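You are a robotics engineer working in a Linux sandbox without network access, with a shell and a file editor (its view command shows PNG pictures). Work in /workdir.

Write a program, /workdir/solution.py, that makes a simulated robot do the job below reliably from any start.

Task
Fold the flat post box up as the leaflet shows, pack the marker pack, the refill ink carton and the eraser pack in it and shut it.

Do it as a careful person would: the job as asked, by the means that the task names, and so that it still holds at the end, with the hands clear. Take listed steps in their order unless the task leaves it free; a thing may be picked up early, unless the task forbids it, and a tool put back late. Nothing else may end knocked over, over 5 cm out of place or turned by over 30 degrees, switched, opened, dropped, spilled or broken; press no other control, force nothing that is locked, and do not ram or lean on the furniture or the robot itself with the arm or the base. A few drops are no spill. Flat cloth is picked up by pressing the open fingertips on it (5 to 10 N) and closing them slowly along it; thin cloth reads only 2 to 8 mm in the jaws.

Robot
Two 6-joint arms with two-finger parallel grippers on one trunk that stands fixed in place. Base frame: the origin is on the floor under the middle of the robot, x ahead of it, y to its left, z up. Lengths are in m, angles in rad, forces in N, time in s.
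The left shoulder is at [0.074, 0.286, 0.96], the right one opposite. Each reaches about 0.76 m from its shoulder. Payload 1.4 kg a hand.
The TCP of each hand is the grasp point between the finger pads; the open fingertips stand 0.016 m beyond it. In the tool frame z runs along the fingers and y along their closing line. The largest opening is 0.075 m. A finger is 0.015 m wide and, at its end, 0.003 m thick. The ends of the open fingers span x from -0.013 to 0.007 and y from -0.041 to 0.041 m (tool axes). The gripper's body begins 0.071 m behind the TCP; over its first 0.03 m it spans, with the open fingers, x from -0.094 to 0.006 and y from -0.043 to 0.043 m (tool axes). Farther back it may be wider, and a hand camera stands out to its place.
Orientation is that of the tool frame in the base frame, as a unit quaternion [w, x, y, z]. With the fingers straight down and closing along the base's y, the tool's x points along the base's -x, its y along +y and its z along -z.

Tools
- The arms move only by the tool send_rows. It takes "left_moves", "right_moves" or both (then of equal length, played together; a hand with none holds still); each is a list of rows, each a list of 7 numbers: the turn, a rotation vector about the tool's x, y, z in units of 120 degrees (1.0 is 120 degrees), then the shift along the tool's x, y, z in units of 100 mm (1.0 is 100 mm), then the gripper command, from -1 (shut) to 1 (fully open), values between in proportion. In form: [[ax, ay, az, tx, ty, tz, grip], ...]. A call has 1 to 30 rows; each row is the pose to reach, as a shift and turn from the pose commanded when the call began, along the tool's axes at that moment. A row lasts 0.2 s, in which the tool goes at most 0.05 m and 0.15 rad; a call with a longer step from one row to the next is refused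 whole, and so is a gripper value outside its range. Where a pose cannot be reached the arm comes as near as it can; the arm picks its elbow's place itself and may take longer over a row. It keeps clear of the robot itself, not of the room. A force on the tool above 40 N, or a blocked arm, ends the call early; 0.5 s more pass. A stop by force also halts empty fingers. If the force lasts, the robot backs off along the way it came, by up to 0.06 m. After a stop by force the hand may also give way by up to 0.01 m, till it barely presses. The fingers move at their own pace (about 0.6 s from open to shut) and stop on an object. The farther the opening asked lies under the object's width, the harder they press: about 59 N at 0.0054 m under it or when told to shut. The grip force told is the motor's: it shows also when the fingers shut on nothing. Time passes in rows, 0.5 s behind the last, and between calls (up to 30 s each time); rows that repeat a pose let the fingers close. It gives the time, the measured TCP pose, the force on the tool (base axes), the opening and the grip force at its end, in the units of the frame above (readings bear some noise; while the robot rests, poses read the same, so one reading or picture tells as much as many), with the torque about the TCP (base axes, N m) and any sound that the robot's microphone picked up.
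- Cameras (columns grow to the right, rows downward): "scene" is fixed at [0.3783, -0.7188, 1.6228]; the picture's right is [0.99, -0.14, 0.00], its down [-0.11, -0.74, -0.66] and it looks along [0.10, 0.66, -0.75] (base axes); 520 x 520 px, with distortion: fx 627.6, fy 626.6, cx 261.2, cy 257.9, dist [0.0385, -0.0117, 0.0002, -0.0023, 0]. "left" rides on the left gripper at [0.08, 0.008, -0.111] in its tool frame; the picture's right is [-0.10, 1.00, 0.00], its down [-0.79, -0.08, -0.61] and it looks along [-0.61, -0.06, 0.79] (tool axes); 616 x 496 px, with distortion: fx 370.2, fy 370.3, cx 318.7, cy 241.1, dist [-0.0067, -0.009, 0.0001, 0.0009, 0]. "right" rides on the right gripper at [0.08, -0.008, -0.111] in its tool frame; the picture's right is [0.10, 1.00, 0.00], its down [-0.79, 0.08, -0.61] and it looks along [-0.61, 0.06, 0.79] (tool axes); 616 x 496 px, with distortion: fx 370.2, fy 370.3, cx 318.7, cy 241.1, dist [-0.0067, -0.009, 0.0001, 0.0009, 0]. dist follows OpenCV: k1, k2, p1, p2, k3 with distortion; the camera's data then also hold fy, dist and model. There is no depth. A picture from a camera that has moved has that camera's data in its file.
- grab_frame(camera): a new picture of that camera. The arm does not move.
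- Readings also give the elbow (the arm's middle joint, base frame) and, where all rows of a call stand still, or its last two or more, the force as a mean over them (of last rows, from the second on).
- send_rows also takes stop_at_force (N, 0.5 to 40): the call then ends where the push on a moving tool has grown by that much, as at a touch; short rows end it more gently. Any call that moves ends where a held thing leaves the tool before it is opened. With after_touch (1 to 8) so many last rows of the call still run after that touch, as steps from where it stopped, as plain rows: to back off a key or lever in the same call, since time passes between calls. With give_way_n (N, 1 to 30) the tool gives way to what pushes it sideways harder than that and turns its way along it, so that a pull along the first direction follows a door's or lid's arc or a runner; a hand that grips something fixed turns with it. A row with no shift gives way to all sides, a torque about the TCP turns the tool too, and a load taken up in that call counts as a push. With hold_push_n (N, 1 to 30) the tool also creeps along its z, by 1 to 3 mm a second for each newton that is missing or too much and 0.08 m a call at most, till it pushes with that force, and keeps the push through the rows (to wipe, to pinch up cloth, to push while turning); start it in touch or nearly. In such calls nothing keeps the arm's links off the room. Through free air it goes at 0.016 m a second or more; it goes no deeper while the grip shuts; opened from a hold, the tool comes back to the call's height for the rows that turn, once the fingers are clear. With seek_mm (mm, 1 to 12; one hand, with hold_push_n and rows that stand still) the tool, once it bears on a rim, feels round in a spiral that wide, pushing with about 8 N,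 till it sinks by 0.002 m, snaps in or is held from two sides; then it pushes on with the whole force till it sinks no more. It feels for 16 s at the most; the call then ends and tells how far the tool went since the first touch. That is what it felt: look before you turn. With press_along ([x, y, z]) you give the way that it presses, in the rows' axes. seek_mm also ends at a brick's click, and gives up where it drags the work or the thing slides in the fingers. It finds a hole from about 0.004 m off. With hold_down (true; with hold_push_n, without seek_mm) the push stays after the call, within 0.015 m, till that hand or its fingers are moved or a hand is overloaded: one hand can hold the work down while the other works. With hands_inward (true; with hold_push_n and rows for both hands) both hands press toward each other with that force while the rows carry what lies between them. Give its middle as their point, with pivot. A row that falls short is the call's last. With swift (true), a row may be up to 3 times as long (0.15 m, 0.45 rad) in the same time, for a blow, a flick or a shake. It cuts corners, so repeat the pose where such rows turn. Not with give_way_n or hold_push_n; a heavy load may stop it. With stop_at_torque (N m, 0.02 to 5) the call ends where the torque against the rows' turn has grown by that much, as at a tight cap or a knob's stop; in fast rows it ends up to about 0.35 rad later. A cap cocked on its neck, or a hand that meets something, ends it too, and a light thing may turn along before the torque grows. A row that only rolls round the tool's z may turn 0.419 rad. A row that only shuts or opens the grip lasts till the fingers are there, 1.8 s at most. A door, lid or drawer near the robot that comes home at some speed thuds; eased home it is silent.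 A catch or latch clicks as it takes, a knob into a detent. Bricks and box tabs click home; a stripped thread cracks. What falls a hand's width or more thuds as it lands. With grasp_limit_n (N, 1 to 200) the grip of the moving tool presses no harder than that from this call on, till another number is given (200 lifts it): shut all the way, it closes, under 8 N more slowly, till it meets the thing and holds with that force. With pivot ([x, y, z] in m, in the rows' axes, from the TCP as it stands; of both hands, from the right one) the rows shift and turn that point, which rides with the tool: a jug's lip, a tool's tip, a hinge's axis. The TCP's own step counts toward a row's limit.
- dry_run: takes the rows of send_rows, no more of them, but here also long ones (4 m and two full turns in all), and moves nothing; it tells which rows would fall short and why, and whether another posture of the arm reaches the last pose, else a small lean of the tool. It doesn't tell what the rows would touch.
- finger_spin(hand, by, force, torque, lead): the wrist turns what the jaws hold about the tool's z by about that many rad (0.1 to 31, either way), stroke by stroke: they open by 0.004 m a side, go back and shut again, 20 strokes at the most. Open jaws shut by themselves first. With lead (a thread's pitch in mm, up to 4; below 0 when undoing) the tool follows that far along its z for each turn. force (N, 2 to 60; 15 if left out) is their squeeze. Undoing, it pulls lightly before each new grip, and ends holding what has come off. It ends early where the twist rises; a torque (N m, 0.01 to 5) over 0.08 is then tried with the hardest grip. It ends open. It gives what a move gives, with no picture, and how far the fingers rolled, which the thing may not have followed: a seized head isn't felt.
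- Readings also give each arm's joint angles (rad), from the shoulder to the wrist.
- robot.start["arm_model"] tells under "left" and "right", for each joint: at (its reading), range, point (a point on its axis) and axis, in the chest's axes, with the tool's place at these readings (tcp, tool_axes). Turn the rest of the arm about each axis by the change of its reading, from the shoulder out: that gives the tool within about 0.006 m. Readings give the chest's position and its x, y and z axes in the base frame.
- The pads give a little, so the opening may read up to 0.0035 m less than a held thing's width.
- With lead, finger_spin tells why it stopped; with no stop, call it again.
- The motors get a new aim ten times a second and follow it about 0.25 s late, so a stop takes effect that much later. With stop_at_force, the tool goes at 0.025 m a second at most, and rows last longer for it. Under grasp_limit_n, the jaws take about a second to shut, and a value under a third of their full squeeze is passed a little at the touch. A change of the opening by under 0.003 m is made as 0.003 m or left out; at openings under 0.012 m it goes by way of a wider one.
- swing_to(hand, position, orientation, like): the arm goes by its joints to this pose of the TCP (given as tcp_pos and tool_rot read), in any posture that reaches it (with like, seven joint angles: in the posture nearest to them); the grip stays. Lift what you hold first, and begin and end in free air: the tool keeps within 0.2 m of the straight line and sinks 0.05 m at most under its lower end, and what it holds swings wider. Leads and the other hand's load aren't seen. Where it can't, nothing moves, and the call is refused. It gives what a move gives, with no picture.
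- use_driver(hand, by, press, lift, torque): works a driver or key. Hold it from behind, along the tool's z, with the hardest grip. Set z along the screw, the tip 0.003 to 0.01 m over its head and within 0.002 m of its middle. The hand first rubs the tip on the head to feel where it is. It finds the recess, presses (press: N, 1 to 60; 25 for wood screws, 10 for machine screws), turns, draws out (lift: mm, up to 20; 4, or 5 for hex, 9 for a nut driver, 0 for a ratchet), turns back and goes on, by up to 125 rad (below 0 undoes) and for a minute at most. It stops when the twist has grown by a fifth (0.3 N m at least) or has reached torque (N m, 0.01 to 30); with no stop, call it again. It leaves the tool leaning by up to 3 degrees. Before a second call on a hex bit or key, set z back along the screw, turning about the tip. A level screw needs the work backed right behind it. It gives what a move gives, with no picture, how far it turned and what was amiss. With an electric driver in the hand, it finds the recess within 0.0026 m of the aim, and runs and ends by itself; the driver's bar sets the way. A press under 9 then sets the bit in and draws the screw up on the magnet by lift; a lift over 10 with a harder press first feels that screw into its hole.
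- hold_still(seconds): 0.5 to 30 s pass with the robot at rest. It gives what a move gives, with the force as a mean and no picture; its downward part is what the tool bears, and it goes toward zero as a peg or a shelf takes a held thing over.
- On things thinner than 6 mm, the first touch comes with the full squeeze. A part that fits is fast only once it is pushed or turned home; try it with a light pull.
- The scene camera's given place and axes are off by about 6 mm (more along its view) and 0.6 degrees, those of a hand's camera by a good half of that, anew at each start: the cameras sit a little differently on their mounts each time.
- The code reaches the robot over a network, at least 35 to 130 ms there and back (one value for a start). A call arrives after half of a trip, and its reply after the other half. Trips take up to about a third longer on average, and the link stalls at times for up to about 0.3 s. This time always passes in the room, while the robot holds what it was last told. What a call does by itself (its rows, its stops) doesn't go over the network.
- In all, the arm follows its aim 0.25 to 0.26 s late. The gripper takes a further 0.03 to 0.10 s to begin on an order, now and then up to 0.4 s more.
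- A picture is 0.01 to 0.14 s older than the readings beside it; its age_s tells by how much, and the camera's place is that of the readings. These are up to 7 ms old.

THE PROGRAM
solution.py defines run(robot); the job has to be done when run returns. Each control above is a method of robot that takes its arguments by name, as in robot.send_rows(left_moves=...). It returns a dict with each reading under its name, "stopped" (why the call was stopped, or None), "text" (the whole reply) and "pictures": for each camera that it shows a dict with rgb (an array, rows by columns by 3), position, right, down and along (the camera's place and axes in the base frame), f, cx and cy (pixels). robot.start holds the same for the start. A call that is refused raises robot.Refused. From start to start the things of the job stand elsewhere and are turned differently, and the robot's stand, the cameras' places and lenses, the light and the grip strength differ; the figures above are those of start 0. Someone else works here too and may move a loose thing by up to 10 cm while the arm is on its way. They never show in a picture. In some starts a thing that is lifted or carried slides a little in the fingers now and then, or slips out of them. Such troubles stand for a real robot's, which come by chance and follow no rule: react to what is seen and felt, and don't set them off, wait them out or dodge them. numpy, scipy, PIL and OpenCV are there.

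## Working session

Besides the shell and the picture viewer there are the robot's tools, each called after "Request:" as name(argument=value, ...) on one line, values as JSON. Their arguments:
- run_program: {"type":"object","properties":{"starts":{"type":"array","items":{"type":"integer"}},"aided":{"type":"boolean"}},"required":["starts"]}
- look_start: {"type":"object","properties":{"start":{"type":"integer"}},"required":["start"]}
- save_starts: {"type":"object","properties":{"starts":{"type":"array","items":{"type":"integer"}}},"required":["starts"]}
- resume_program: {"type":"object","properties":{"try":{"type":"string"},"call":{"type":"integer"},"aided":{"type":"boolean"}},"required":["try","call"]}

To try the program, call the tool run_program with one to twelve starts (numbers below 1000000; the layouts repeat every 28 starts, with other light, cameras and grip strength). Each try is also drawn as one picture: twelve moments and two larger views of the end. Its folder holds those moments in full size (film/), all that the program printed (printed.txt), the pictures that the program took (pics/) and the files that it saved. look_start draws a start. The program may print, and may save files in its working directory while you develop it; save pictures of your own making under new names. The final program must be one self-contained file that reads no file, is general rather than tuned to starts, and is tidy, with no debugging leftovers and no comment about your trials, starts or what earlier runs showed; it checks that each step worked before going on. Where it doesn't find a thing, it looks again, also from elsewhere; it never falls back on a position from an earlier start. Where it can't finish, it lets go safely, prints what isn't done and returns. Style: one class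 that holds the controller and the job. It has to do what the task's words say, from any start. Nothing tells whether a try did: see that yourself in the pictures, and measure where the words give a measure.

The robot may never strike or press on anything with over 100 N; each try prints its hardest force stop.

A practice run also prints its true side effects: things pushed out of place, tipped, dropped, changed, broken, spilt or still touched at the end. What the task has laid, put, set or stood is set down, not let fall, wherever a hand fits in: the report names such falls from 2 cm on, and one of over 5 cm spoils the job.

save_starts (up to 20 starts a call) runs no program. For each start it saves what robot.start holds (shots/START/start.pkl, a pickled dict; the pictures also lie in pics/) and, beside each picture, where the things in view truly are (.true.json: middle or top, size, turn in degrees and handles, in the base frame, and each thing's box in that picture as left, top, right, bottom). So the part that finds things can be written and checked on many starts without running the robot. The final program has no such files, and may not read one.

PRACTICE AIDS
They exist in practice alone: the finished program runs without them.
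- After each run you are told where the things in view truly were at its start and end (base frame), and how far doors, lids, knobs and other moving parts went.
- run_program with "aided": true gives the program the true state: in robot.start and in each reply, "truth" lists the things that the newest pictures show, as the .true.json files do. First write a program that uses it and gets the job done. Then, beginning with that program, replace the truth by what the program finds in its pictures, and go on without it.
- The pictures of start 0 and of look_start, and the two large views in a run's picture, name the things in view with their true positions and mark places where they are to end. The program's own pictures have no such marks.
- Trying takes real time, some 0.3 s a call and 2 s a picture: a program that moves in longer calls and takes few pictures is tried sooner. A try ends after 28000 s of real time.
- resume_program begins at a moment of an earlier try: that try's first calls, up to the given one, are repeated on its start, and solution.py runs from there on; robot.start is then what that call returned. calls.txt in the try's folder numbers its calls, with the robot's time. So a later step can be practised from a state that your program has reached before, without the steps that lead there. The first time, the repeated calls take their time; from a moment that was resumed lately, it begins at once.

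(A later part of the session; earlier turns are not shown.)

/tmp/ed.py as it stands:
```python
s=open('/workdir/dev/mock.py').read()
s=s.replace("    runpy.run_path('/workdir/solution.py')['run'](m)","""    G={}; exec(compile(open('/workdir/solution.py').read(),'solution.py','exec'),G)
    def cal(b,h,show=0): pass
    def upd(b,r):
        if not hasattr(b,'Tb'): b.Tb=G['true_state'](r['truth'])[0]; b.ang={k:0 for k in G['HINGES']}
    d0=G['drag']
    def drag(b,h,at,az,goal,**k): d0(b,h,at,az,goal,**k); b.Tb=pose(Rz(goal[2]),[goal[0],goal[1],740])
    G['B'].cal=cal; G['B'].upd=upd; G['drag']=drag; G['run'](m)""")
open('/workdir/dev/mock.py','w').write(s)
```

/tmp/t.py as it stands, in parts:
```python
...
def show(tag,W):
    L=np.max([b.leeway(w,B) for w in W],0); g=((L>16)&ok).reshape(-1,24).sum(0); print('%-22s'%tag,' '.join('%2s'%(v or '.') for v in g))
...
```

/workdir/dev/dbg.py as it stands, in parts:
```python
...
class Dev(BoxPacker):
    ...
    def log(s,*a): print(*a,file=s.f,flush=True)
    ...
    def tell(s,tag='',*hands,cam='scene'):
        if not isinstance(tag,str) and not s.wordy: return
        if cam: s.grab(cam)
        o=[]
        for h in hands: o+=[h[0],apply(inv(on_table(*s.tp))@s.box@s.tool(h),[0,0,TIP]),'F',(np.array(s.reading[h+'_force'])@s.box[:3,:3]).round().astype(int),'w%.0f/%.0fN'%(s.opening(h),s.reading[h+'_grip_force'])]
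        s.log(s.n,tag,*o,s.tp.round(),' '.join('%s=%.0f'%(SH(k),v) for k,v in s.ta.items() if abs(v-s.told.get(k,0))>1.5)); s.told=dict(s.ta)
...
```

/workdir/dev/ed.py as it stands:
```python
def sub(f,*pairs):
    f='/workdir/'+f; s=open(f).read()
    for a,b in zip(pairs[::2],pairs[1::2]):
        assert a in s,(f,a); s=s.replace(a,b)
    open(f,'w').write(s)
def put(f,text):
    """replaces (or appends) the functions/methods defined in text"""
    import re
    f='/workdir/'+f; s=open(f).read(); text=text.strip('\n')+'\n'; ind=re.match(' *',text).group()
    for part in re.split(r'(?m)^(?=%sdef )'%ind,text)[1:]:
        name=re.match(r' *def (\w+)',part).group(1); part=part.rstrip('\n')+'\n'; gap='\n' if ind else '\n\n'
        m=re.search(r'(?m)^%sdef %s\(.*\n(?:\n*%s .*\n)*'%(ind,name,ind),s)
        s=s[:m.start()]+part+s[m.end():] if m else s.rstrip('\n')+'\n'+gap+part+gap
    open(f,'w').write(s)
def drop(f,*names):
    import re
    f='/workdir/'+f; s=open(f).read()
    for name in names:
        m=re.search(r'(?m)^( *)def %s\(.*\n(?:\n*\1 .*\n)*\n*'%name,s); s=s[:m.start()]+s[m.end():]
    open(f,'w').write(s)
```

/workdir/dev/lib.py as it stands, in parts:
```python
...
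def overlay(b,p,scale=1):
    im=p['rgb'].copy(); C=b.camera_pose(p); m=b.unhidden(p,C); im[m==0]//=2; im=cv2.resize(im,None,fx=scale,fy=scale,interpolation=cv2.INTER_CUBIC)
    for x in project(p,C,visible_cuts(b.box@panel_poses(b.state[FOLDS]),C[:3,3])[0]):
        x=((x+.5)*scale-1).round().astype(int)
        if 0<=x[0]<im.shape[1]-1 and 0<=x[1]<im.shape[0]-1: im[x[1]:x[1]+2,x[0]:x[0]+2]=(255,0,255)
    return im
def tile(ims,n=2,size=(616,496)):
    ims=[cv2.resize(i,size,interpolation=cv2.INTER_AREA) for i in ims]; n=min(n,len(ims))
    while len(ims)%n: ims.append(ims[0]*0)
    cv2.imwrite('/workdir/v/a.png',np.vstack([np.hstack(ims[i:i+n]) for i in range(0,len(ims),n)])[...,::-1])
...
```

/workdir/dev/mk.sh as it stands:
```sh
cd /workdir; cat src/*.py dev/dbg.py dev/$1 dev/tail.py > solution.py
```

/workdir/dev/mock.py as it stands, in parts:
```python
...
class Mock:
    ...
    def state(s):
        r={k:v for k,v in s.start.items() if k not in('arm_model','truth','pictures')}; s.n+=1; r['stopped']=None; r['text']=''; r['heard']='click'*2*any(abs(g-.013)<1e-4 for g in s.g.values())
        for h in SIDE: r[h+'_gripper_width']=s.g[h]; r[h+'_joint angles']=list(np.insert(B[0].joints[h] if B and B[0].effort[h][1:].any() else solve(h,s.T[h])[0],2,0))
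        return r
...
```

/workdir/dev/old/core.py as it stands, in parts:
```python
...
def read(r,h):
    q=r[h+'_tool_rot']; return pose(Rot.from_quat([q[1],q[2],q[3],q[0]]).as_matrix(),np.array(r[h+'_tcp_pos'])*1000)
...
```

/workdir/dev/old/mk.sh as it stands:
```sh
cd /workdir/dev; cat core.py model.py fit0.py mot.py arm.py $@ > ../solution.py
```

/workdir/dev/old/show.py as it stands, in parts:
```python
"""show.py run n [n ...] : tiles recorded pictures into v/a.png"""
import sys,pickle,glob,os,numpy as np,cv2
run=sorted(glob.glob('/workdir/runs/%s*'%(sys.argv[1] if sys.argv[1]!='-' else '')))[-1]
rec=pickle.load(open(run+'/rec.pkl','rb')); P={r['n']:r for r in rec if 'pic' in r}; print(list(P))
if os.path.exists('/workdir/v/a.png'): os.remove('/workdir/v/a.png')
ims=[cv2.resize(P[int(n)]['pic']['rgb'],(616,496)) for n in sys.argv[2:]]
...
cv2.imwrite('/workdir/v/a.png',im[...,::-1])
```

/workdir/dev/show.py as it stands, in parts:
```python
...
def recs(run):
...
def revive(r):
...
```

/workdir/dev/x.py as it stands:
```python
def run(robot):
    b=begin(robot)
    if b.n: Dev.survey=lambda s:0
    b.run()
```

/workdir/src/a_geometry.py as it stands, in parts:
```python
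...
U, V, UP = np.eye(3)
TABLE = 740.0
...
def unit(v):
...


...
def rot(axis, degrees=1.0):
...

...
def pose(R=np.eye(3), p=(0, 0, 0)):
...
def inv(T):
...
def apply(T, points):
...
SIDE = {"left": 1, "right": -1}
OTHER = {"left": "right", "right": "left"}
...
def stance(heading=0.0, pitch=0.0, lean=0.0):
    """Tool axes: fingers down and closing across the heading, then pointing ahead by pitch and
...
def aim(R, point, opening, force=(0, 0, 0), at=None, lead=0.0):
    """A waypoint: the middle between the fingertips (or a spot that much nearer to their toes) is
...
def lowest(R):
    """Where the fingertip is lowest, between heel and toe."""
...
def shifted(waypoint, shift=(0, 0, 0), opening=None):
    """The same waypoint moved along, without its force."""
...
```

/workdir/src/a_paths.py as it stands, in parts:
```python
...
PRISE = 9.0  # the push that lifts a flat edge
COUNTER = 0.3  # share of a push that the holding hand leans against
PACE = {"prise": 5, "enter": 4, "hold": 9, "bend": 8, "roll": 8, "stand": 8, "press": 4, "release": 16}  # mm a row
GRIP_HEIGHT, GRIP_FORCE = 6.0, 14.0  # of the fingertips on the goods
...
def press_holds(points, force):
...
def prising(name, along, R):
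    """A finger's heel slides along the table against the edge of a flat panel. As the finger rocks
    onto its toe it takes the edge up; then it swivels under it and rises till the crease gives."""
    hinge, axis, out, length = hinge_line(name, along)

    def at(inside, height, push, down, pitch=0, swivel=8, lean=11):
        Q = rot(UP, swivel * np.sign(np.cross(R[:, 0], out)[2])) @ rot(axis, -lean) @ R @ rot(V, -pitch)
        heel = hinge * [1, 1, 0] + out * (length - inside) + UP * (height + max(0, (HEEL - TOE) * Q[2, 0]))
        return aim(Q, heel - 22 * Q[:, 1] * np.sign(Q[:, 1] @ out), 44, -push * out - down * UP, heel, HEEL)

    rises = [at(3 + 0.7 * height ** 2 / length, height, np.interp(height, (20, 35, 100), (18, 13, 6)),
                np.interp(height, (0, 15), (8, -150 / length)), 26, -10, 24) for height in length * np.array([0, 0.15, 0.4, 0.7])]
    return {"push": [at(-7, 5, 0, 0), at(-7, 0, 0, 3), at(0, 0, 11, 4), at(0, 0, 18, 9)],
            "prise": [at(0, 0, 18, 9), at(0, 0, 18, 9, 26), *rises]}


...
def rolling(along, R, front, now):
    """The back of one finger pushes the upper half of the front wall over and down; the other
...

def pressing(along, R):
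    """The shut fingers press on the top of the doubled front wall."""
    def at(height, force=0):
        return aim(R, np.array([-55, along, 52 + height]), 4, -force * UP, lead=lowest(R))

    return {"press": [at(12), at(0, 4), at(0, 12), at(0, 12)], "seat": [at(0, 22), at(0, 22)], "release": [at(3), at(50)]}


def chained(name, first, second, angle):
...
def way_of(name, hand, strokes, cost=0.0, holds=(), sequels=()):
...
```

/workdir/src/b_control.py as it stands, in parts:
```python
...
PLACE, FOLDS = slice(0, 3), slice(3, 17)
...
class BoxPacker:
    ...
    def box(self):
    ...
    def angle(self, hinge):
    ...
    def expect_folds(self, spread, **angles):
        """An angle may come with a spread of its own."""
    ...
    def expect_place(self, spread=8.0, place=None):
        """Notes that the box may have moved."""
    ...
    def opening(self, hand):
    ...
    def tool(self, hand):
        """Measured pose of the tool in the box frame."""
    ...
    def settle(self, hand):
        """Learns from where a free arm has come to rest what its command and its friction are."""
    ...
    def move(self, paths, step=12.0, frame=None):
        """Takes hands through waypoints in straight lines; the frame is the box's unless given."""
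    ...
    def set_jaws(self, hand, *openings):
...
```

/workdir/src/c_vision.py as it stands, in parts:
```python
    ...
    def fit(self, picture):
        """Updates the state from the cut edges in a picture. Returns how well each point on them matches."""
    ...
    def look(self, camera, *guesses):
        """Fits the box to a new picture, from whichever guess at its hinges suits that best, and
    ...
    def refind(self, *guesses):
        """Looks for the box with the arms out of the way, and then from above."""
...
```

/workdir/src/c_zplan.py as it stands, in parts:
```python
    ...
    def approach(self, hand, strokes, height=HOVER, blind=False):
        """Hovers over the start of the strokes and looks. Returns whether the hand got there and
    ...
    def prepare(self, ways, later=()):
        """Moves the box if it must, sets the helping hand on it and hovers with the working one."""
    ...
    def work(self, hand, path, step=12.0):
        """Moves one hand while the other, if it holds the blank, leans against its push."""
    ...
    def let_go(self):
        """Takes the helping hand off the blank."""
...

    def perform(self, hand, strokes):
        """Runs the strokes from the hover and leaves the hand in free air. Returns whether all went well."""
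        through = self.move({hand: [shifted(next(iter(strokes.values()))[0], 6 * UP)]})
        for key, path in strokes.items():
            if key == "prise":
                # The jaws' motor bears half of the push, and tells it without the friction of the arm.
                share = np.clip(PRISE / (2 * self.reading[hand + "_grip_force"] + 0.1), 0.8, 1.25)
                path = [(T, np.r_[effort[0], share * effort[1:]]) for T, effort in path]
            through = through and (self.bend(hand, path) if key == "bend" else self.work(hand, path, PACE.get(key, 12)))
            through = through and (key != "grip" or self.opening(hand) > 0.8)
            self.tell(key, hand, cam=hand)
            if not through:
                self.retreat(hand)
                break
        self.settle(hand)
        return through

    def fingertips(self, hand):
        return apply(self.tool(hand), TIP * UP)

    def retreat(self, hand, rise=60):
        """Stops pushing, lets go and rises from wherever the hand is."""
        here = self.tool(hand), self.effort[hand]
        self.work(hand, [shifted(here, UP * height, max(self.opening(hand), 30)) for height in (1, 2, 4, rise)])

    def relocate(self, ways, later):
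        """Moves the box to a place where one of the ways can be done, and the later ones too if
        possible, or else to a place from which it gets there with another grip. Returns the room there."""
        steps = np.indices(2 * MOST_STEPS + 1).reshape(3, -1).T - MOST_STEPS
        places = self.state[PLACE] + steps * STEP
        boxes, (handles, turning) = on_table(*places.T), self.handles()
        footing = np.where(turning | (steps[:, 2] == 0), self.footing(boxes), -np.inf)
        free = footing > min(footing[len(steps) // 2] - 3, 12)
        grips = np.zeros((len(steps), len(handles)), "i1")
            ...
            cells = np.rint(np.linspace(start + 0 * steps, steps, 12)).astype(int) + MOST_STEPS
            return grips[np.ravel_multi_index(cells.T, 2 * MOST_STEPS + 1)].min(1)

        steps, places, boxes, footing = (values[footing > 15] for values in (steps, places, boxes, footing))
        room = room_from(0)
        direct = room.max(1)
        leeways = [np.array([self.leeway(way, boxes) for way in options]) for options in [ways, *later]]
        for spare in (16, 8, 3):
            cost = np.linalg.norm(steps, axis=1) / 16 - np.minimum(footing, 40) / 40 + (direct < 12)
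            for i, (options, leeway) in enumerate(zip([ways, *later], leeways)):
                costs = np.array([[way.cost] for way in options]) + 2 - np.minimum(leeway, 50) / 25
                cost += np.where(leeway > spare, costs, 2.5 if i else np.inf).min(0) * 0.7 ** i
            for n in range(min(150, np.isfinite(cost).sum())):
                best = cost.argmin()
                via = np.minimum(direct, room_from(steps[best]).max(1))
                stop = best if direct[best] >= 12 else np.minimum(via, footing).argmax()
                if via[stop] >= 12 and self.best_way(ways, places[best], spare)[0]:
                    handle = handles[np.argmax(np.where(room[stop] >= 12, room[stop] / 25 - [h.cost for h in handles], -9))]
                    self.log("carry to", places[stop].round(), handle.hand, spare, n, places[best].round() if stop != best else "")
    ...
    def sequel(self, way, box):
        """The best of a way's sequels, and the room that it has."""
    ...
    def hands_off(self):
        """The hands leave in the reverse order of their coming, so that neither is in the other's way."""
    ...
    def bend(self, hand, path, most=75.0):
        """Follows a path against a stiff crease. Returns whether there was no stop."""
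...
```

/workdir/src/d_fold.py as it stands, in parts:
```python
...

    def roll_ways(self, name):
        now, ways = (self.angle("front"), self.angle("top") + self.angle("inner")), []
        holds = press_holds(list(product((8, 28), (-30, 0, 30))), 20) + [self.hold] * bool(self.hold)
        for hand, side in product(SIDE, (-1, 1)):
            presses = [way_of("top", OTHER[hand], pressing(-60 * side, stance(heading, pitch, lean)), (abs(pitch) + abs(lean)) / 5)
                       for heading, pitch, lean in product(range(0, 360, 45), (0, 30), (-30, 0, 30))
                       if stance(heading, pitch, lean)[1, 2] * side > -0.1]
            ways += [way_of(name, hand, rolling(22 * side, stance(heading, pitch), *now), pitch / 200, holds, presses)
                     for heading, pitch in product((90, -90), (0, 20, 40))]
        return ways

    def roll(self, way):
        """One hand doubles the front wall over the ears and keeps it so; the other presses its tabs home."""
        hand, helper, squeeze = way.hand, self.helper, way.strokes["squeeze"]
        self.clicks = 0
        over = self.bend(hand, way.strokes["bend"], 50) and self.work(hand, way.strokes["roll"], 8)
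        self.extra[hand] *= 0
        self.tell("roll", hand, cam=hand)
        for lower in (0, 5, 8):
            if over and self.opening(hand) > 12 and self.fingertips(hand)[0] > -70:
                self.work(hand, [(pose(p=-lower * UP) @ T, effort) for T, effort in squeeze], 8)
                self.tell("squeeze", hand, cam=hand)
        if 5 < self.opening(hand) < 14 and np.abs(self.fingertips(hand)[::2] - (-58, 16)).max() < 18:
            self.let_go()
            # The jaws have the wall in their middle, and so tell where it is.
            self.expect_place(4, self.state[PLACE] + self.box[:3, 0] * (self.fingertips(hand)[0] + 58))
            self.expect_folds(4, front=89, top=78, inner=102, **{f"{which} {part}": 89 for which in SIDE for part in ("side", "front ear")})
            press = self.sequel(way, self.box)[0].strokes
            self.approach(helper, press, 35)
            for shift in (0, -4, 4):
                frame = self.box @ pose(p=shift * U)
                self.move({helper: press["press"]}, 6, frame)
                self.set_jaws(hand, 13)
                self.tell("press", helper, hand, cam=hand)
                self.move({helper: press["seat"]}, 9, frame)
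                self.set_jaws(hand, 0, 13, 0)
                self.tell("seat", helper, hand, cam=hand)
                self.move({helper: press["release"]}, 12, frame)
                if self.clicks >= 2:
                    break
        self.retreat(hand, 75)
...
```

```bash
cd /workdir && python3 - <<'E'
exec(open('dev/ed.py').read())
put('src/c_zplan.py','''
    def perform(self, hand, strokes):
        """Runs the strokes from the hover and leaves the hand in free air. Returns whether all went well."""
        through = self.move({hand: [shifted(next(iter(strokes.values()))[0], 6 * UP)]})
        for key, path in strokes.items():
            act = {"push": self.prise, "rock": self.prise, "prise": self.prise, "bend": self.bend}.get(key, self.work)
            through = through and act(hand, path, PACE.get(key, 12))
            through = through and (key != "grip" or self.opening(hand) > 0.8)
            through = through and (key not in ("push", "rock") or self.finger_force(hand) > 1.5)
            self.tell(key, hand, cam=hand)
            if not through:
                self.retreat(hand)
                break
        self.settle(hand)
        return through

    def finger_force(self, hand):
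        """The jaws' motor bears half of a push on one finger, and tells it without the friction of the arm."""
        return 2 * self.reading[hand + "_grip_force"]

    def prise(self, hand, path, pace):
        """Keeps the push on an edge at what it should be. An arm that pushes away from its shoulder
        tends to rise, and so presses down more."""
        if self.finger_force(hand) > 1.5:
            felt = self.finger_force(hand) * np.hypot(*path[0][1][1:3]) / (np.hypot(*self.effort[hand][1:3]) + 1e-9)
        out = unit(self.fingertips(hand) - apply(inv(self.box), (60, 300 * SIDE[hand], TABLE)))
''')
E
python3 dev/lg.py '077:7' 290 420; python3 dev/lg.py '077:2' 240 297;  python3 dev/lg.py '077:1' 380 556 | cut -c1-900
```

```text
### 077_start7 |bend l [-72 -16 88] w2/58N front=83 top=12 inner=1 rfe=88 lfe=89 |release front=45 rfe=86 lfe=87
inner l[0 .6 -.8] @302 |roll l [-60 -22 34] w30/1N front=89 top=98 inner=33 rfe=90 lfe=91 rs=90 |squeeze l [-70 -21 18] w9/48N top=70 inner=110 rs=88 <320 r 0.85 [7 5 -0] top=79(70) inner=103(110)> |press r [-58 66 41] w4/1N l [-71 -21 18] w13/2N inner=108 tilt=5 # 326 (right hand): the force on the tool passed its limit at 41 N (the readings are from after the |seat r [-52 58 14] w3/0N l [-71 -22 19] w8/57N ls=88 back=4 tilt=0 lw=3 |press r [-79 61 105] w3/0N l [-70 -20 21] w13/0N top=70 back=1 |seat r [-55 62 39] w3/0N l [-70 -20 21] w9/38N back=4 |press r [-70 60 105] w3/0N l [-69 -20 21] w12/3N inner=107 |seat r [-45 61 28] w3/0N l [-70 -21 21] w8/58N inner=109 343 REFIND <347 s 0.63 [7 5 -0] front=88?(52) top=89?(50) inner=108?(64)>
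carry to [404 221 207] left 16 0
inner l[.4 .6 -.6] [8 0] [-.6 .1 -.8] <364 l 0.54 [26 16 0] > @365 |roll l [-76 -20 50] w31/10N front=69 top=43 inner=78 back=0 lid=-0 |squeeze l [-108 -9 35] w0/44N front=20 top=61 inner=69 rfe=82 lfe=84 ls=88 376 REFIND <381 s 0.63 [9 9 -0] front=45?(37)> <383 l 0.66 [7 8 0] ls=87(81)>
inner l[.4 .6 -.6] [8 0] [-.6 .1 -.8] @392 |roll l [-61 -29 22] w30/0N front=88 inner=88 rfe=89 lfe=89 rs=87 |squeeze l [-68 -26 12] w8/55N front=90 top=69 inner=111 |press r [-59 65 43] w4/1N l [-67 -25 11] w14/2N inner=108 tilt=3 # 412 (right hand): the force on the tool passed its limit at 40 N (the readings are from after the |seat r [-54 50 21] w4/0N l [-68 -38 12] w8/58N tilt=0 |press r [-41 63 16] w4/0N l [-67 -39 12] w12/2N inner=106

### 077_start2 |bend l [-71 -5 88] w2/58N front=83 top=11 rfe=88 inner=2 lfe=89 |release front=43 top=7 rfe=85 <244 l 0.76 [15 -4 -1] >
inner l[0 .6 -.8] @247 |roll l [-62 -10 38] w30/1N front=88 rs=90 top=97 rfe=90 inner=30 |squeeze l [-69 -7 20] w8/59N front=90 rs=88 top=71 inner=109 <269 r 0.87 [16 -3 -1] top=79(71) inner=103(109)> # 272 heard: click, click |press r [-61 69 46] w4/1N l [-69 -7 20] w14/1N top=84 inner=96 tilt=5 |seat r [-53 69 39] w5/3N l [-67 -7 18] w9/58N top=93 inner=88 tilt=0 # 277 (right hand): the force on the tool passed its limit at 42 N (the readings are from after the <279 l 0.78 [9 -2 0] top=84(91) inner=95(88)>
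carry to [509 249 223] left 16 0 <287 l 0.77 [16 -4 -1] >
back r[-.2 0 -1] [15 -92] [0 0 -1] <289 l 0.78 [16 -5 -1] > <294 r 0.72 [16 -6 -1] > @295

### 077_start1 <380 l 0.64 [-6 8 2] front=9(-0) inner=-7?(0) ls=75(90)>
carry to [399 148 242] left 16 0 <389 l 0.69 [0 2 1] top=-6?(0)>
front l[.7 .4 -.6] [15 92] [-.6 0 -.8] @397 |grip w0/38N
front l[.2 0 -1] [15 92] [-.6 0 -.8] @412 |push l [-133 8 5] w45/6N |prise l [-90 23 88] w45/1N lfe=87 top=10 inner=9 front=49 |release lfe=84 top=0 inner=0 front=20 <421 l 0.65 [-5 5 1] front=27(20)>
front l[.6 .4 -.7] @424 |grip w2/55N top=12 inner=14 front=24 |bend l [-64 20 87] w2/55N lfe=89 top=6 inner=9 front=80 rfe=87 rs=78 |release lfe=87 top=11 inner=14 front=44 rfe=80 <442 l 0.59 [-7 3 2] inner=6?(14)>
carry to [399 82 232] left 16 1
inner l[0 .6 -.8] [15 92] [-.6 0 -.8] <456 r 0.78 [-2 0 -0] top=27?(11)> @461 |roll l [-46 -29 27] w29/2N lfe=90 top=92 inner=53 front=90 rfe=92 rs=90 |squeeze l [-56 -28 19] w8/53N top=70 inner=110 rfe=90 <482 r 0.86 [-4 1 0] top=79(70) inner=103(110)> |press r [-50 59 46] w3/2N l [-55 -28 20] w13/1N inner=108 tilt=3 # 487 (right hand): the force on the tool passed its limit at 71 N (the readings are from after the |seat r [-37 54 11] w2/0N l [-56 -33 19] w8/45N inner=110 tilt=0 |press r [-24 51 5] w3/0N l [-57 -33 20] w12/0N |seat r [-22 51 1] w2/0N l [-56 -33 19] w8/55N |press r [-14 48 4] w3/0N l [-56 -33 19] w13/0N |seat r [-13 48 3] w2/0N l [-56 -33 19] w8/55N 505 REFIND <508 s 0.70 [-5 -2 0] rfe=89(82)> <510 l 0.68 [-5 0 0] ls=88(81)>
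carry to [406 114 239] left 16 0 <512 l 0.67 [-4 1 0] lfe=90(84)> <516 l 0.69 [-5 2 1] top=52?(46)>
inner l[.4 .6 -.6] [28 -30] [-.6 -.2 -.8] <520 r 0.74 [-4 1 1] inner=57?(64)> @525 |roll l [-49 -18 41] w32/8N top=30 inner=96 ls=83 rs=83 |squeeze l [-52 -15 39] w18/42N top=36 inner=111 ls=85 rs=85 |squeeze l [-57 -20 9] w8/39N top=71 inner=109 ls=88 rs=88 # 541 heard: click, click |press r [-49 62 45] w4/2N l [-56 -21 9] w13/0N top=81 inner=98 tilt=2 |seat r [-46 59 39] w5/4N l [-56 -20 10] w8/55N top=88 inner=92 tilt=0
back r[-.2 0 -1] [-15 -92] [0 0 -1] @556
```

```bash
cd /workdir && python3 dev/show.py 077_start7 | tr ' ' '\n' | awk '$1+0>310 && $1+0<335' | xargs; python3 dev/show.py 077_start2 | tr ' ' '\n' | awk '$1+0>260 && $1+0<280' | xargs; grep -E "^3(1|2)[0-9] " runs/077_start7/log.txt | sed 's/  */ /g'; cat > /tmp/s.py <<'E'
exec(open('/workdir/dev/show.py').read())
P=recs('077_start7'); ims=[]
ns=[n for n in P if 318<n<328]
for n in ns:
    b,p=revive(P[n]); print(n,p['camera'],b.tool('right')[:3,:3].T.ravel(),b.fingertips('right'),b.fingertips('left'))
    ims.append(overlay(b,p) if n==320 else p['rgb'])
    if n==320: b.fit(p); ims.append(overlay(b,p))
tile(ims[:4],2,(550,443))
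E
python3 /tmp/s.py
```

```text
315l 317l 320r 324l 327l 331l 334l
264l 266l 269r 273l 276l 279l
315 roll l [-60.8 -22.3 34. ] F [-1 0 8] w30/1N [ 371. 217. -136.] front=89 top=98 inner=33 rfe=90 lfe=91 rs=90
317 squeeze l [-70.7 -21.5 18.9] F [ 5 -3 4] w9/48N [ 371. 218. -136.] top=70 inner=110 rs=88
320 look r 0.85 [ 7. 5. -0.] top=79(70) inner=103(110)
324 press r [-58.8 66. 41.6] F [ 1 -1 14] w4/1N l [-71. -21.3 18.8] F [ 2 -2 2] w13/2N [ 373. 218. -135.] inner=108 tilt=5
327 seat r [-52.7 58. 14.6] F [-1 0 0] w3/0N l [-71.8 -22.3 19.8] F [1 0 1] w8/57N [ 377. 220. -134.] ls=88 back=4 tilt=0 lw=3
320 right [ 0.4 -0.8 -0.4 -0.6 -0.6  0.5 -0.7  0.1 -0.8] [-58.3  66.4 101.5] [-57.7 -19.3  19.5]
324 left [ 0.5 -0.8 -0.4 -0.6 -0.6  0.5 -0.6  0.  -0.8] [-52.9  63.8  41.6] [-63.  -23.7  18.8]
327 left [ 0.5 -0.8 -0.4 -0.6 -0.6  0.5 -0.7  0.  -0.8] [-51.4  57.1  14.6] [-68.3 -23.7  19.8]
```

View /workdir/v/a.png

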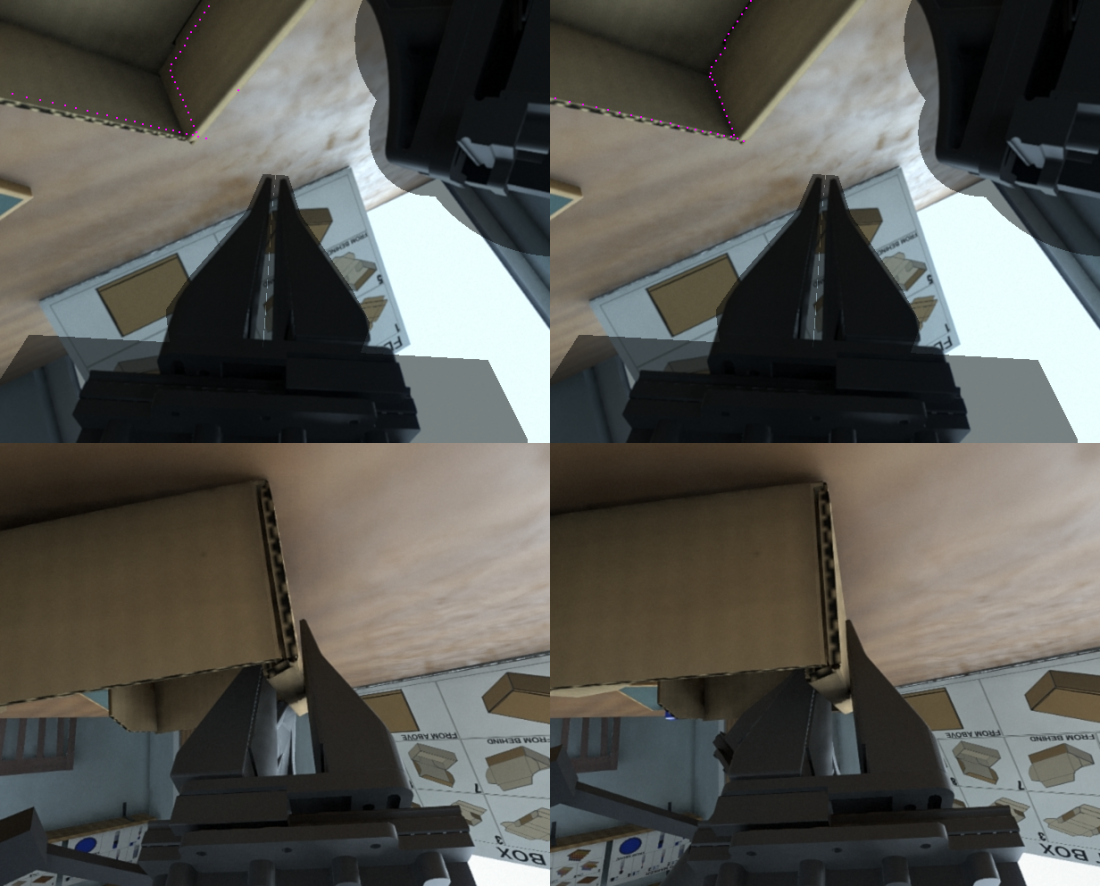

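```bash
cd /workdir && python3 - <<'E'
exec(open('dev/ed.py').read())
drop('src/c_zplan.py','prise')
put('src/c_zplan.py','''
    def perform(self, hand, strokes):
        """Runs the strokes from the hover and leaves the hand in free air. Returns whether all went well."""
        through, gain = self.move({hand: [shifted(next(iter(strokes.values()))[0], 6 * UP)]}), 1.0
        for key, path in strokes.items():
            if key in ("push", "rock", "prise"):
                path = [self.bearing_down(hand, waypoint, gain) for waypoint in path]
            through = through and (self.bend(hand, path) if key == "bend" else self.work(hand, path, PACE.get(key, 12)))
            # The jaws' motor bears half of a push on one finger, and tells it without the friction of the arm.
            felt = 2 * self.reading[hand + "_grip_force"]
            through = through and {"grip": self.opening(hand) > 0.8, "push": felt > 1.2, "rock": felt > 1.2}.get(key, True)
            self.tell(key, hand, cam=hand)
            if not through:
                self.retreat(hand)
                break
            if key == "push":
                gain = np.clip(PRISE / felt, 0.8, 1.25)
        self.settle(hand)
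        return through

    def bearing_down(self, hand, waypoint, gain):
        """An arm that pushes away from its shoulder tends to rise, and so has to press down more."""
        T, effort = waypoint
        out = unit((T[:3, 3] - apply(inv(self.box), (60, 300 * SIDE[hand], 0)))[:2])
        return T, np.r_[effort[0], gain * (effort[1:4] - 0.45 * max(effort[1:3] @ out, 0) * UP), gain * effort[4:]]
''')
drop('src/c_zplan.py','finger_force')
sub('src/c_zplan.py','def relocate(self, ways, later):','def relocate(self, ways, later, away=False):',
"+ (direct < 12)\n","+ (direct < 12)\n            cost += 3 * away * (np.abs(steps).max(1) < 3)\n")
sub('src/a_paths.py','''at(0, 0, 11, 4), at(0, 0, 18, 9)],
            "prise": [at(0, 0, 18, 9), at(0, 0, 18, 9, 26), *rises]}''','''at(0, 0, 9, 4), at(0, 0, 18, 9)],
            "rock": [at(0, 0, 18, 9), at(0, 0, 18, 9, 26)], "prise": rises}''','PACE = {"prise": 5,','PACE = {"rock": 5, "prise": 5,')
put('src/a_paths.py','''
def pressing(along, R):
    """The fingertips lie across the top of the doubled front wall and press on it, harder and harder."""
    def at(height, force=0):
        return aim(R, np.array([-56.5, along, 52 + height]), 5, force * (0.15 * U - UP), lead=lowest(R))

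    return {"land": [at(12), at(0, 4)], "press": [at(0, force) for force in (12, 16, 21)]}
''')
put('src/d_fold.py','''
    def roll_ways(self, name):
        now, ways = (self.angle("front"), self.angle("top") + self.angle("inner")), []
        holds = press_holds(list(product((8, 28), (-30, 0, 30))), 20) + [self.hold] * bool(self.hold)
        for hand, side in product(SIDE, (-1, 1)):
            presses = [way_of("top", OTHER[hand], pressing(-60 * side, rot(V, -inward) @ rot(U, lean * side) @ stance(heading)),
                              abs(inward - 8) / 3 + lean / 8)
                       for heading, inward, lean in product(range(0, 360, 45), (0, 12, 25), (0, 20, 40)) if not (lean and heading % 90)]
            ways += [way_of(name, hand, rolling(22 * side, stance(heading, pitch), *now), pitch / 200, holds, presses)
                     for heading, pitch in product((90, -90), (0, 20, 40))]
        return ways

    def roll(self, way):
        """One hand doubles the front wall over the ears and keeps it so; the other presses its tabs home."""
        hand, squeeze = way.hand, way.strokes["squeeze"]
        self.clicks = 0
        over = self.bend(hand, way.strokes["bend"], 50) and self.work(hand, way.strokes["roll"], 8)
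        self.extra[hand] *= 0
        self.tell("roll", hand, cam=hand)
        for lower in (0, 5, 8):
            if over and self.opening(hand) > 12 and self.fingertips(hand)[0] > -70:
                self.work(hand, [(pose(p=-lower * UP) @ T, effort) for T, effort in squeeze], 8)
                self.tell("squeeze", hand, cam=hand)
        if np.abs(self.fingertips(hand)[::2] - (-58, 16)).max() < 18:
            self.let_go()
            for shift in (0, 3, -4, 6, -8):
                if self.clicks < 2 and 5 < self.opening(hand) < 14:
                    self.press_tabs(way, shift)
        self.retreat(hand, 75)
        self.settle(hand)
        if self.clicks >= 2:
            self.expect_folds(1, front=89.5, top=84, inner=95)
            self.expect_place()
            self.look(hand)
        else:
            outcomes = (52, 40, 55), (52, 10, 15), (89, 80, 98)
            self.refind(*(dict(zip(("front", "top", "inner"), angles)) for angles in outcomes))

    def press_tabs(self, way, shift):
        """The inner half of the wall can sink into its slots whenever the jaws that hold it ease off."""
        hand, presser = way.hand, OTHER[way.hand]
        # The jaws have the wall in their middle, and so tell where it is.
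        self.expect_place(4, self.state[PLACE] + self.box[:3, 0] * (self.fingertips(hand)[0] + 58))
        self.expect_folds(4, front=89, top=72, inner=108, **{f"{which} {part}": 89 for which in SIDE for part in ("side", "front ear")})
        strokes = self.sequel(way, self.box)[0].strokes
        if not self.approach(presser, strokes, 35, blind=True):
            return
        frame = self.box @ pose(p=shift * U)
        self.move({presser: strokes["land"]}, 6, frame)
        self.tell("land", presser, cam=hand)
        for waypoint in strokes["press"]:
            if self.clicks < 2 and self.fingertips(presser)[2] > 36 and self.move({presser: [waypoint]}, 6, frame):
                self.set_jaws(hand, 13)
                self.tell("seat", presser, hand, cam=hand)
                if self.clicks < 2:
                    self.set_jaws(hand, 0)
        self.move({presser: [shifted((self.tool(presser), self.effort[presser]), height * UP) for height in (3, 55)]})
        self.settle(presser)

    def repeat(self, names, ways_for, act, done):
        """Works on these things till each is done. Each further try prefers another way and is judged
        more leniently, and after three tries the box is moved."""
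        tried, last = {name: [] for name in names}, None
        while todo := [name for name in names if not done(name, 2 * max(len(tried[name]) - 1, 0))]:
            if max(len(tried[name]) for name in todo) >= 9:
                raise RuntimeError("failed with the " + " and the ".join(todo))
            options = [[way._replace(cost=way.cost + tried[name].count(i) / 2) for i, way in enumerate(ways_for(name))]
                       for name in todo]
            if last in todo and len(tried[last]) % 3 == 0:
                self.hands_off()
                self.relocate(options[todo.index(last)], (), away=True)
            way = self.prepare(sum(options, []), options if len(todo) > 1 else ())
            last = way.name
            tried[last] += [i for ways in options for i, option in enumerate(ways) if option is way]
            self.log(self.n, "==", way.name)
            act(way)
        self.guesses = ()
''')
E
python3 -c "
exec(open('dev/lib.py').read()); print((rot(V,-12)@rot(U,20)@stance(0))[:,2])"; cat dev/mockall.sh dev/mock.py; time sh dev/mockall.sh 7 21 17 24 1 4
```

```text
[ 0.2  0.3 -0.9]
cd /workdir; export OMP_NUM_THREADS=1 OPENBLAS_NUM_THREADS=1
echo ${@:-$(seq 0 27)} | tr ' ' '\n' | xargs -P2 -I{} sh -c 'python dev/mock.py {} > /tmp/mock/{}.out 2>&1'
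for n in ${@:-$(seq 0 27)}; do echo -n "$n: c$(grep -c carry /tmp/mock/$n/log.txt) $(grep -E 'Stopped|CRASH|Error' /tmp/mock/$n.out | cut -c1-250 | sed 's/Not done.*//') $(grep -c 'at limit' /tmp/mock/$n.out | sed 's/^0$//')| "; done
"""mock.py start | mock.py run call : kinematic stand-in; catches crashes, long rows and reach problems offline"""
import sys,os,json,pickle,glob
exec(compile(open('/workdir/solution.py').read(),'solution.py','exec'))
B=[]; _begin=begin
def begin(r): B.append(_begin(r)); return B[0]
class Mock:
    class Refused(Exception): pass
    def __init__(s,n):
        s.start=pickle.load(open(f'/workdir/shots/{n%28}/start.pkl','rb')); s.start['truth']=list({t['name']:t for c in ERRORS for t in json.load(open(f'/workdir/shots/{n%28}/pics/000_{c}.true.json'))['things']}.values())
        s.T={h:forward(h,np.delete(s.start[h+'_joint angles'],2))[0] for h in SIDE}; s.g={h:.075 for h in SIDE}; s.n=0; s.rows=0
    def state(s):
        r={k:v for k,v in s.start.items() if k not in('arm_model','truth','pictures')}; s.n+=1; r['stopped']=None; r['text']=''; r['heard']='click'*2*any(abs(g-.013)<1e-4 for g in s.g.values())
        for h in SIDE: r[h+'_gripper_width']=s.g[h]; r[h+'_joint angles']=list(np.insert(B[0].joints[h] if B and B[0].effort[h][1:].any() else solve(h,s.T[h])[0],2,0))
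        return r
    def send_rows(s,**k):
        s.lim=k.get('grasp_limit_n',getattr(s,'lim',200))
        for h in SIDE:
            T0=s.T[h]; bad=None
            for row in k.get(h+'_moves',[]):
                T=T0@pose(rot(row[:3],120),np.array(row[3:6])*100); D=inv(s.T[h])@T
                if np.linalg.norm(D[:3,3])>50 or np.linalg.norm(turn_of(D))>8.59: raise s.Refused('long row')
                if solve(h,T)[1]<0.01: bad=solve(h,T)[0].round(2).tolist()
                s.T[h]=T; s.g[h]=max((row[6]+1)*.0375,.008)
            if bad: print('call',s.n+1,h,'at limit',bad)
        s.rows+=max(len(k.get(h+'_moves',[])) for h in SIDE)
        g=gap(*[arm_balls(h,s.T[h],s.g[h]*1000)[1] for h in SIDE])
        if g<15: print('call',s.n+1,'arms gap',round(g))
        return s.state()
    def hold_still(s,seconds): return s.state()
def mock_survey(b):
    p=dict(b.reading['pictures']['scene'],camera='scene'); P=[(p,b.unhidden(p,b.camera_pose(p)))]; H=[dict(b.reading['pictures'][h],camera=h,joints=b.read_joints(h),opening=75) for h in SIDE]
    b.expect_place(1,b.tp); b.map_table(*b.top_view(P+[(p,b.unhidden(p,b.camera_pose(p))) for p in H]),b.top_view(P)[1])
    m=[t for t in b.truth if t['name'] in('marker pack','eraser pack')]; c=np.array([t['centre'][:2] for t in m])*1000; d=c[1]-c[0]
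    if np.hypot(*b.tray[:2]-c.mean(0))>40:
        b.tray=np.r_[c.mean(0),np.degrees(np.arctan2(d[1],d[0]))]; t=distance_from(stamp([rectangle(*TRAY)],b.tray)>0); tall=distance_from((b.ground[...,2]==0)&(t>60)); b.ground[...,1:]=np.dstack([np.minimum(t,tall),tall]); b.log('mock tray')
def mock_spot(b,k,p):
    t=[t for t in b.truth if t['name']==k][0]; b.goods[k]=np.r_[np.array(t['centre'][:2])*1000,t['yaw']]; return True
Dev.survey=mock_survey; Dev.spot=mock_spot; Dev.holds=Dev.inside=lambda *a:True
def mock_look(b,camera,*g):
    if g: b.expect_folds(0,**g[0])
    b.doubt[:17]=0; b.doubt[:,:17]=0
    for h in HINGES:
        if b.angle(h)==25: b.expect(h,35,0)
    return True
Dev.look=mock_look; Dev.grab=lambda *a:None; Dev.tell=lambda *a,**k:None; Dev.mark=lambda s:pickle.dumps({k:v for k,v in s.vars().items() if k!='ground'}); Dev.calibrate=lambda *a:None
if __name__=='__main__':
    d='/tmp/mock/'+sys.argv[1]; os.makedirs(d,exist_ok=True); os.chdir(d)
    if len(sys.argv)>2:
        f=glob.glob('/workdir/runs/%s*/state.pkl'%sys.argv[1])[0]; m=Mock(int(f.split('start')[1].split('/')[0])); S=[x for x in loadall(f) if x['vars']['n']<=int(sys.argv[2])][-1]
        m.T={h:forward(h,S['q'][h])[0] for h in SIDE}; m.start=dict(m.state(),time=S['time'],truth=m.start['truth']); m.n=S['vars']['n']
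    else: m=Mock(int(sys.argv[1]))
    run(m); pickle.dump(B[0].vars(),open('end.pkl','wb')); builtins.print(open('log.txt').read()[-1500:],'mock ok',m.n,'calls',m.rows/5,'s')
7: c0 CRASH KeyError(None) [('run', 1944), ('run', 1925)] | 21: c0 CRASH KeyError(None) [('run', 1944), ('run', 1925)] | 17: c0 CRASH KeyError(None) [('run', 1944), ('run', 1925)] | 24: c0 CRASH KeyError(None) [('run', 1944), ('run', 1925)] | 1: c0 CRASH KeyError(None) [('run', 1944), ('run', 1925)] | 4: c0 CRASH KeyError(None) [('run', 1944), ('run', 1925)] | 
real	0m1.356s
user	0m2.227s
sys	0m0.253s
```

```bash
cd /workdir && sh dev/mk.sh x.py; time sh dev/mockall.sh 7 21 17 24 1 4 2 0; grep -h -B1 "way inner" /tmp/mock/{7,21,17,24,1,4,2,0}/log.txt | sed 's/  */ /g'
```

```text
7: c3 Stopped: failed with the left side and the right side.  | 21: c2 Stopped: failed with the left side and the right side.  | 17: c3 Stopped: failed with the left side and the right side.  | 24: c3 Stopped: failed with the left side and the right side.  | 1: c2 Stopped: failed with the left side and the right side.  | 4: c3 Stopped: failed with the left side and the right side.  | 2: c2 Stopped: failed with the left side and the right side.  | 0: c2 Stopped: failed with the left side and the right side.  | 
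real	0m38.163s
user	1m10.303s
sys	0m4.457s
```

```bash
cd /workdir && sed -i "s/for h in SIDE: r\[h+'_gripper_width'\]=s.g\[h\];/for h in SIDE: r[h+'_grip_force']=4.5; r[h+'_gripper_width']=s.g[h];/" dev/mock.py; time sh dev/mockall.sh 7 21 17 24 1 4 2 0; grep -h -B1 "way inner" /tmp/mock/{7,21,17,24,1,4,2,0}/log.txt | sed 's/  */ /g' | grep -v '^--'
```

```text
7: c12  | 21: c8  | 17: c8  | 24: c11  | 1: c8  | 4: c9  | 2: c9  | 0: c9  | carry to [438. 213. 8.] left 16 0 
way inner right [ 0. 0.6 -0.8] [28 30] [ 0. -0. -1.]
145 == front
way inner right [ 0. -0.6 -0.8]
carry to [345. 190. 182.] left 16 1 
way inner left [ 0. 0.6 -0.8] [8 0] [-0.3 -0.4 -0.9]
carry to [424. 158. 23.] left 16 2 
way inner right [ 0. 0.6 -0.8] [28 30] [ 0. -0. -1.]
carry to [427. 149. 37.] right 16 6 
way inner right [ 0. 0.6 -0.8] [28 30] [ 0. -0. -1.]
carry to [414. 144. 23.] left 16 4 
way inner right [ 0. 0.6 -0.8] [28 30] [ 0. -0. -1.]
carry to [ 345. 184. -172.] left 16 5 
way inner left [ 0. 0.6 -0.8] [8 0] [-0.3 -0.4 -0.9]
carry to [441. 103. 22.] right 16 5 
way inner right [ 0. 0.6 -0.8] [28 30] [ 0. -0. -1.]
real	2m38.424s
user	4m27.167s
sys	0m14.301s
```

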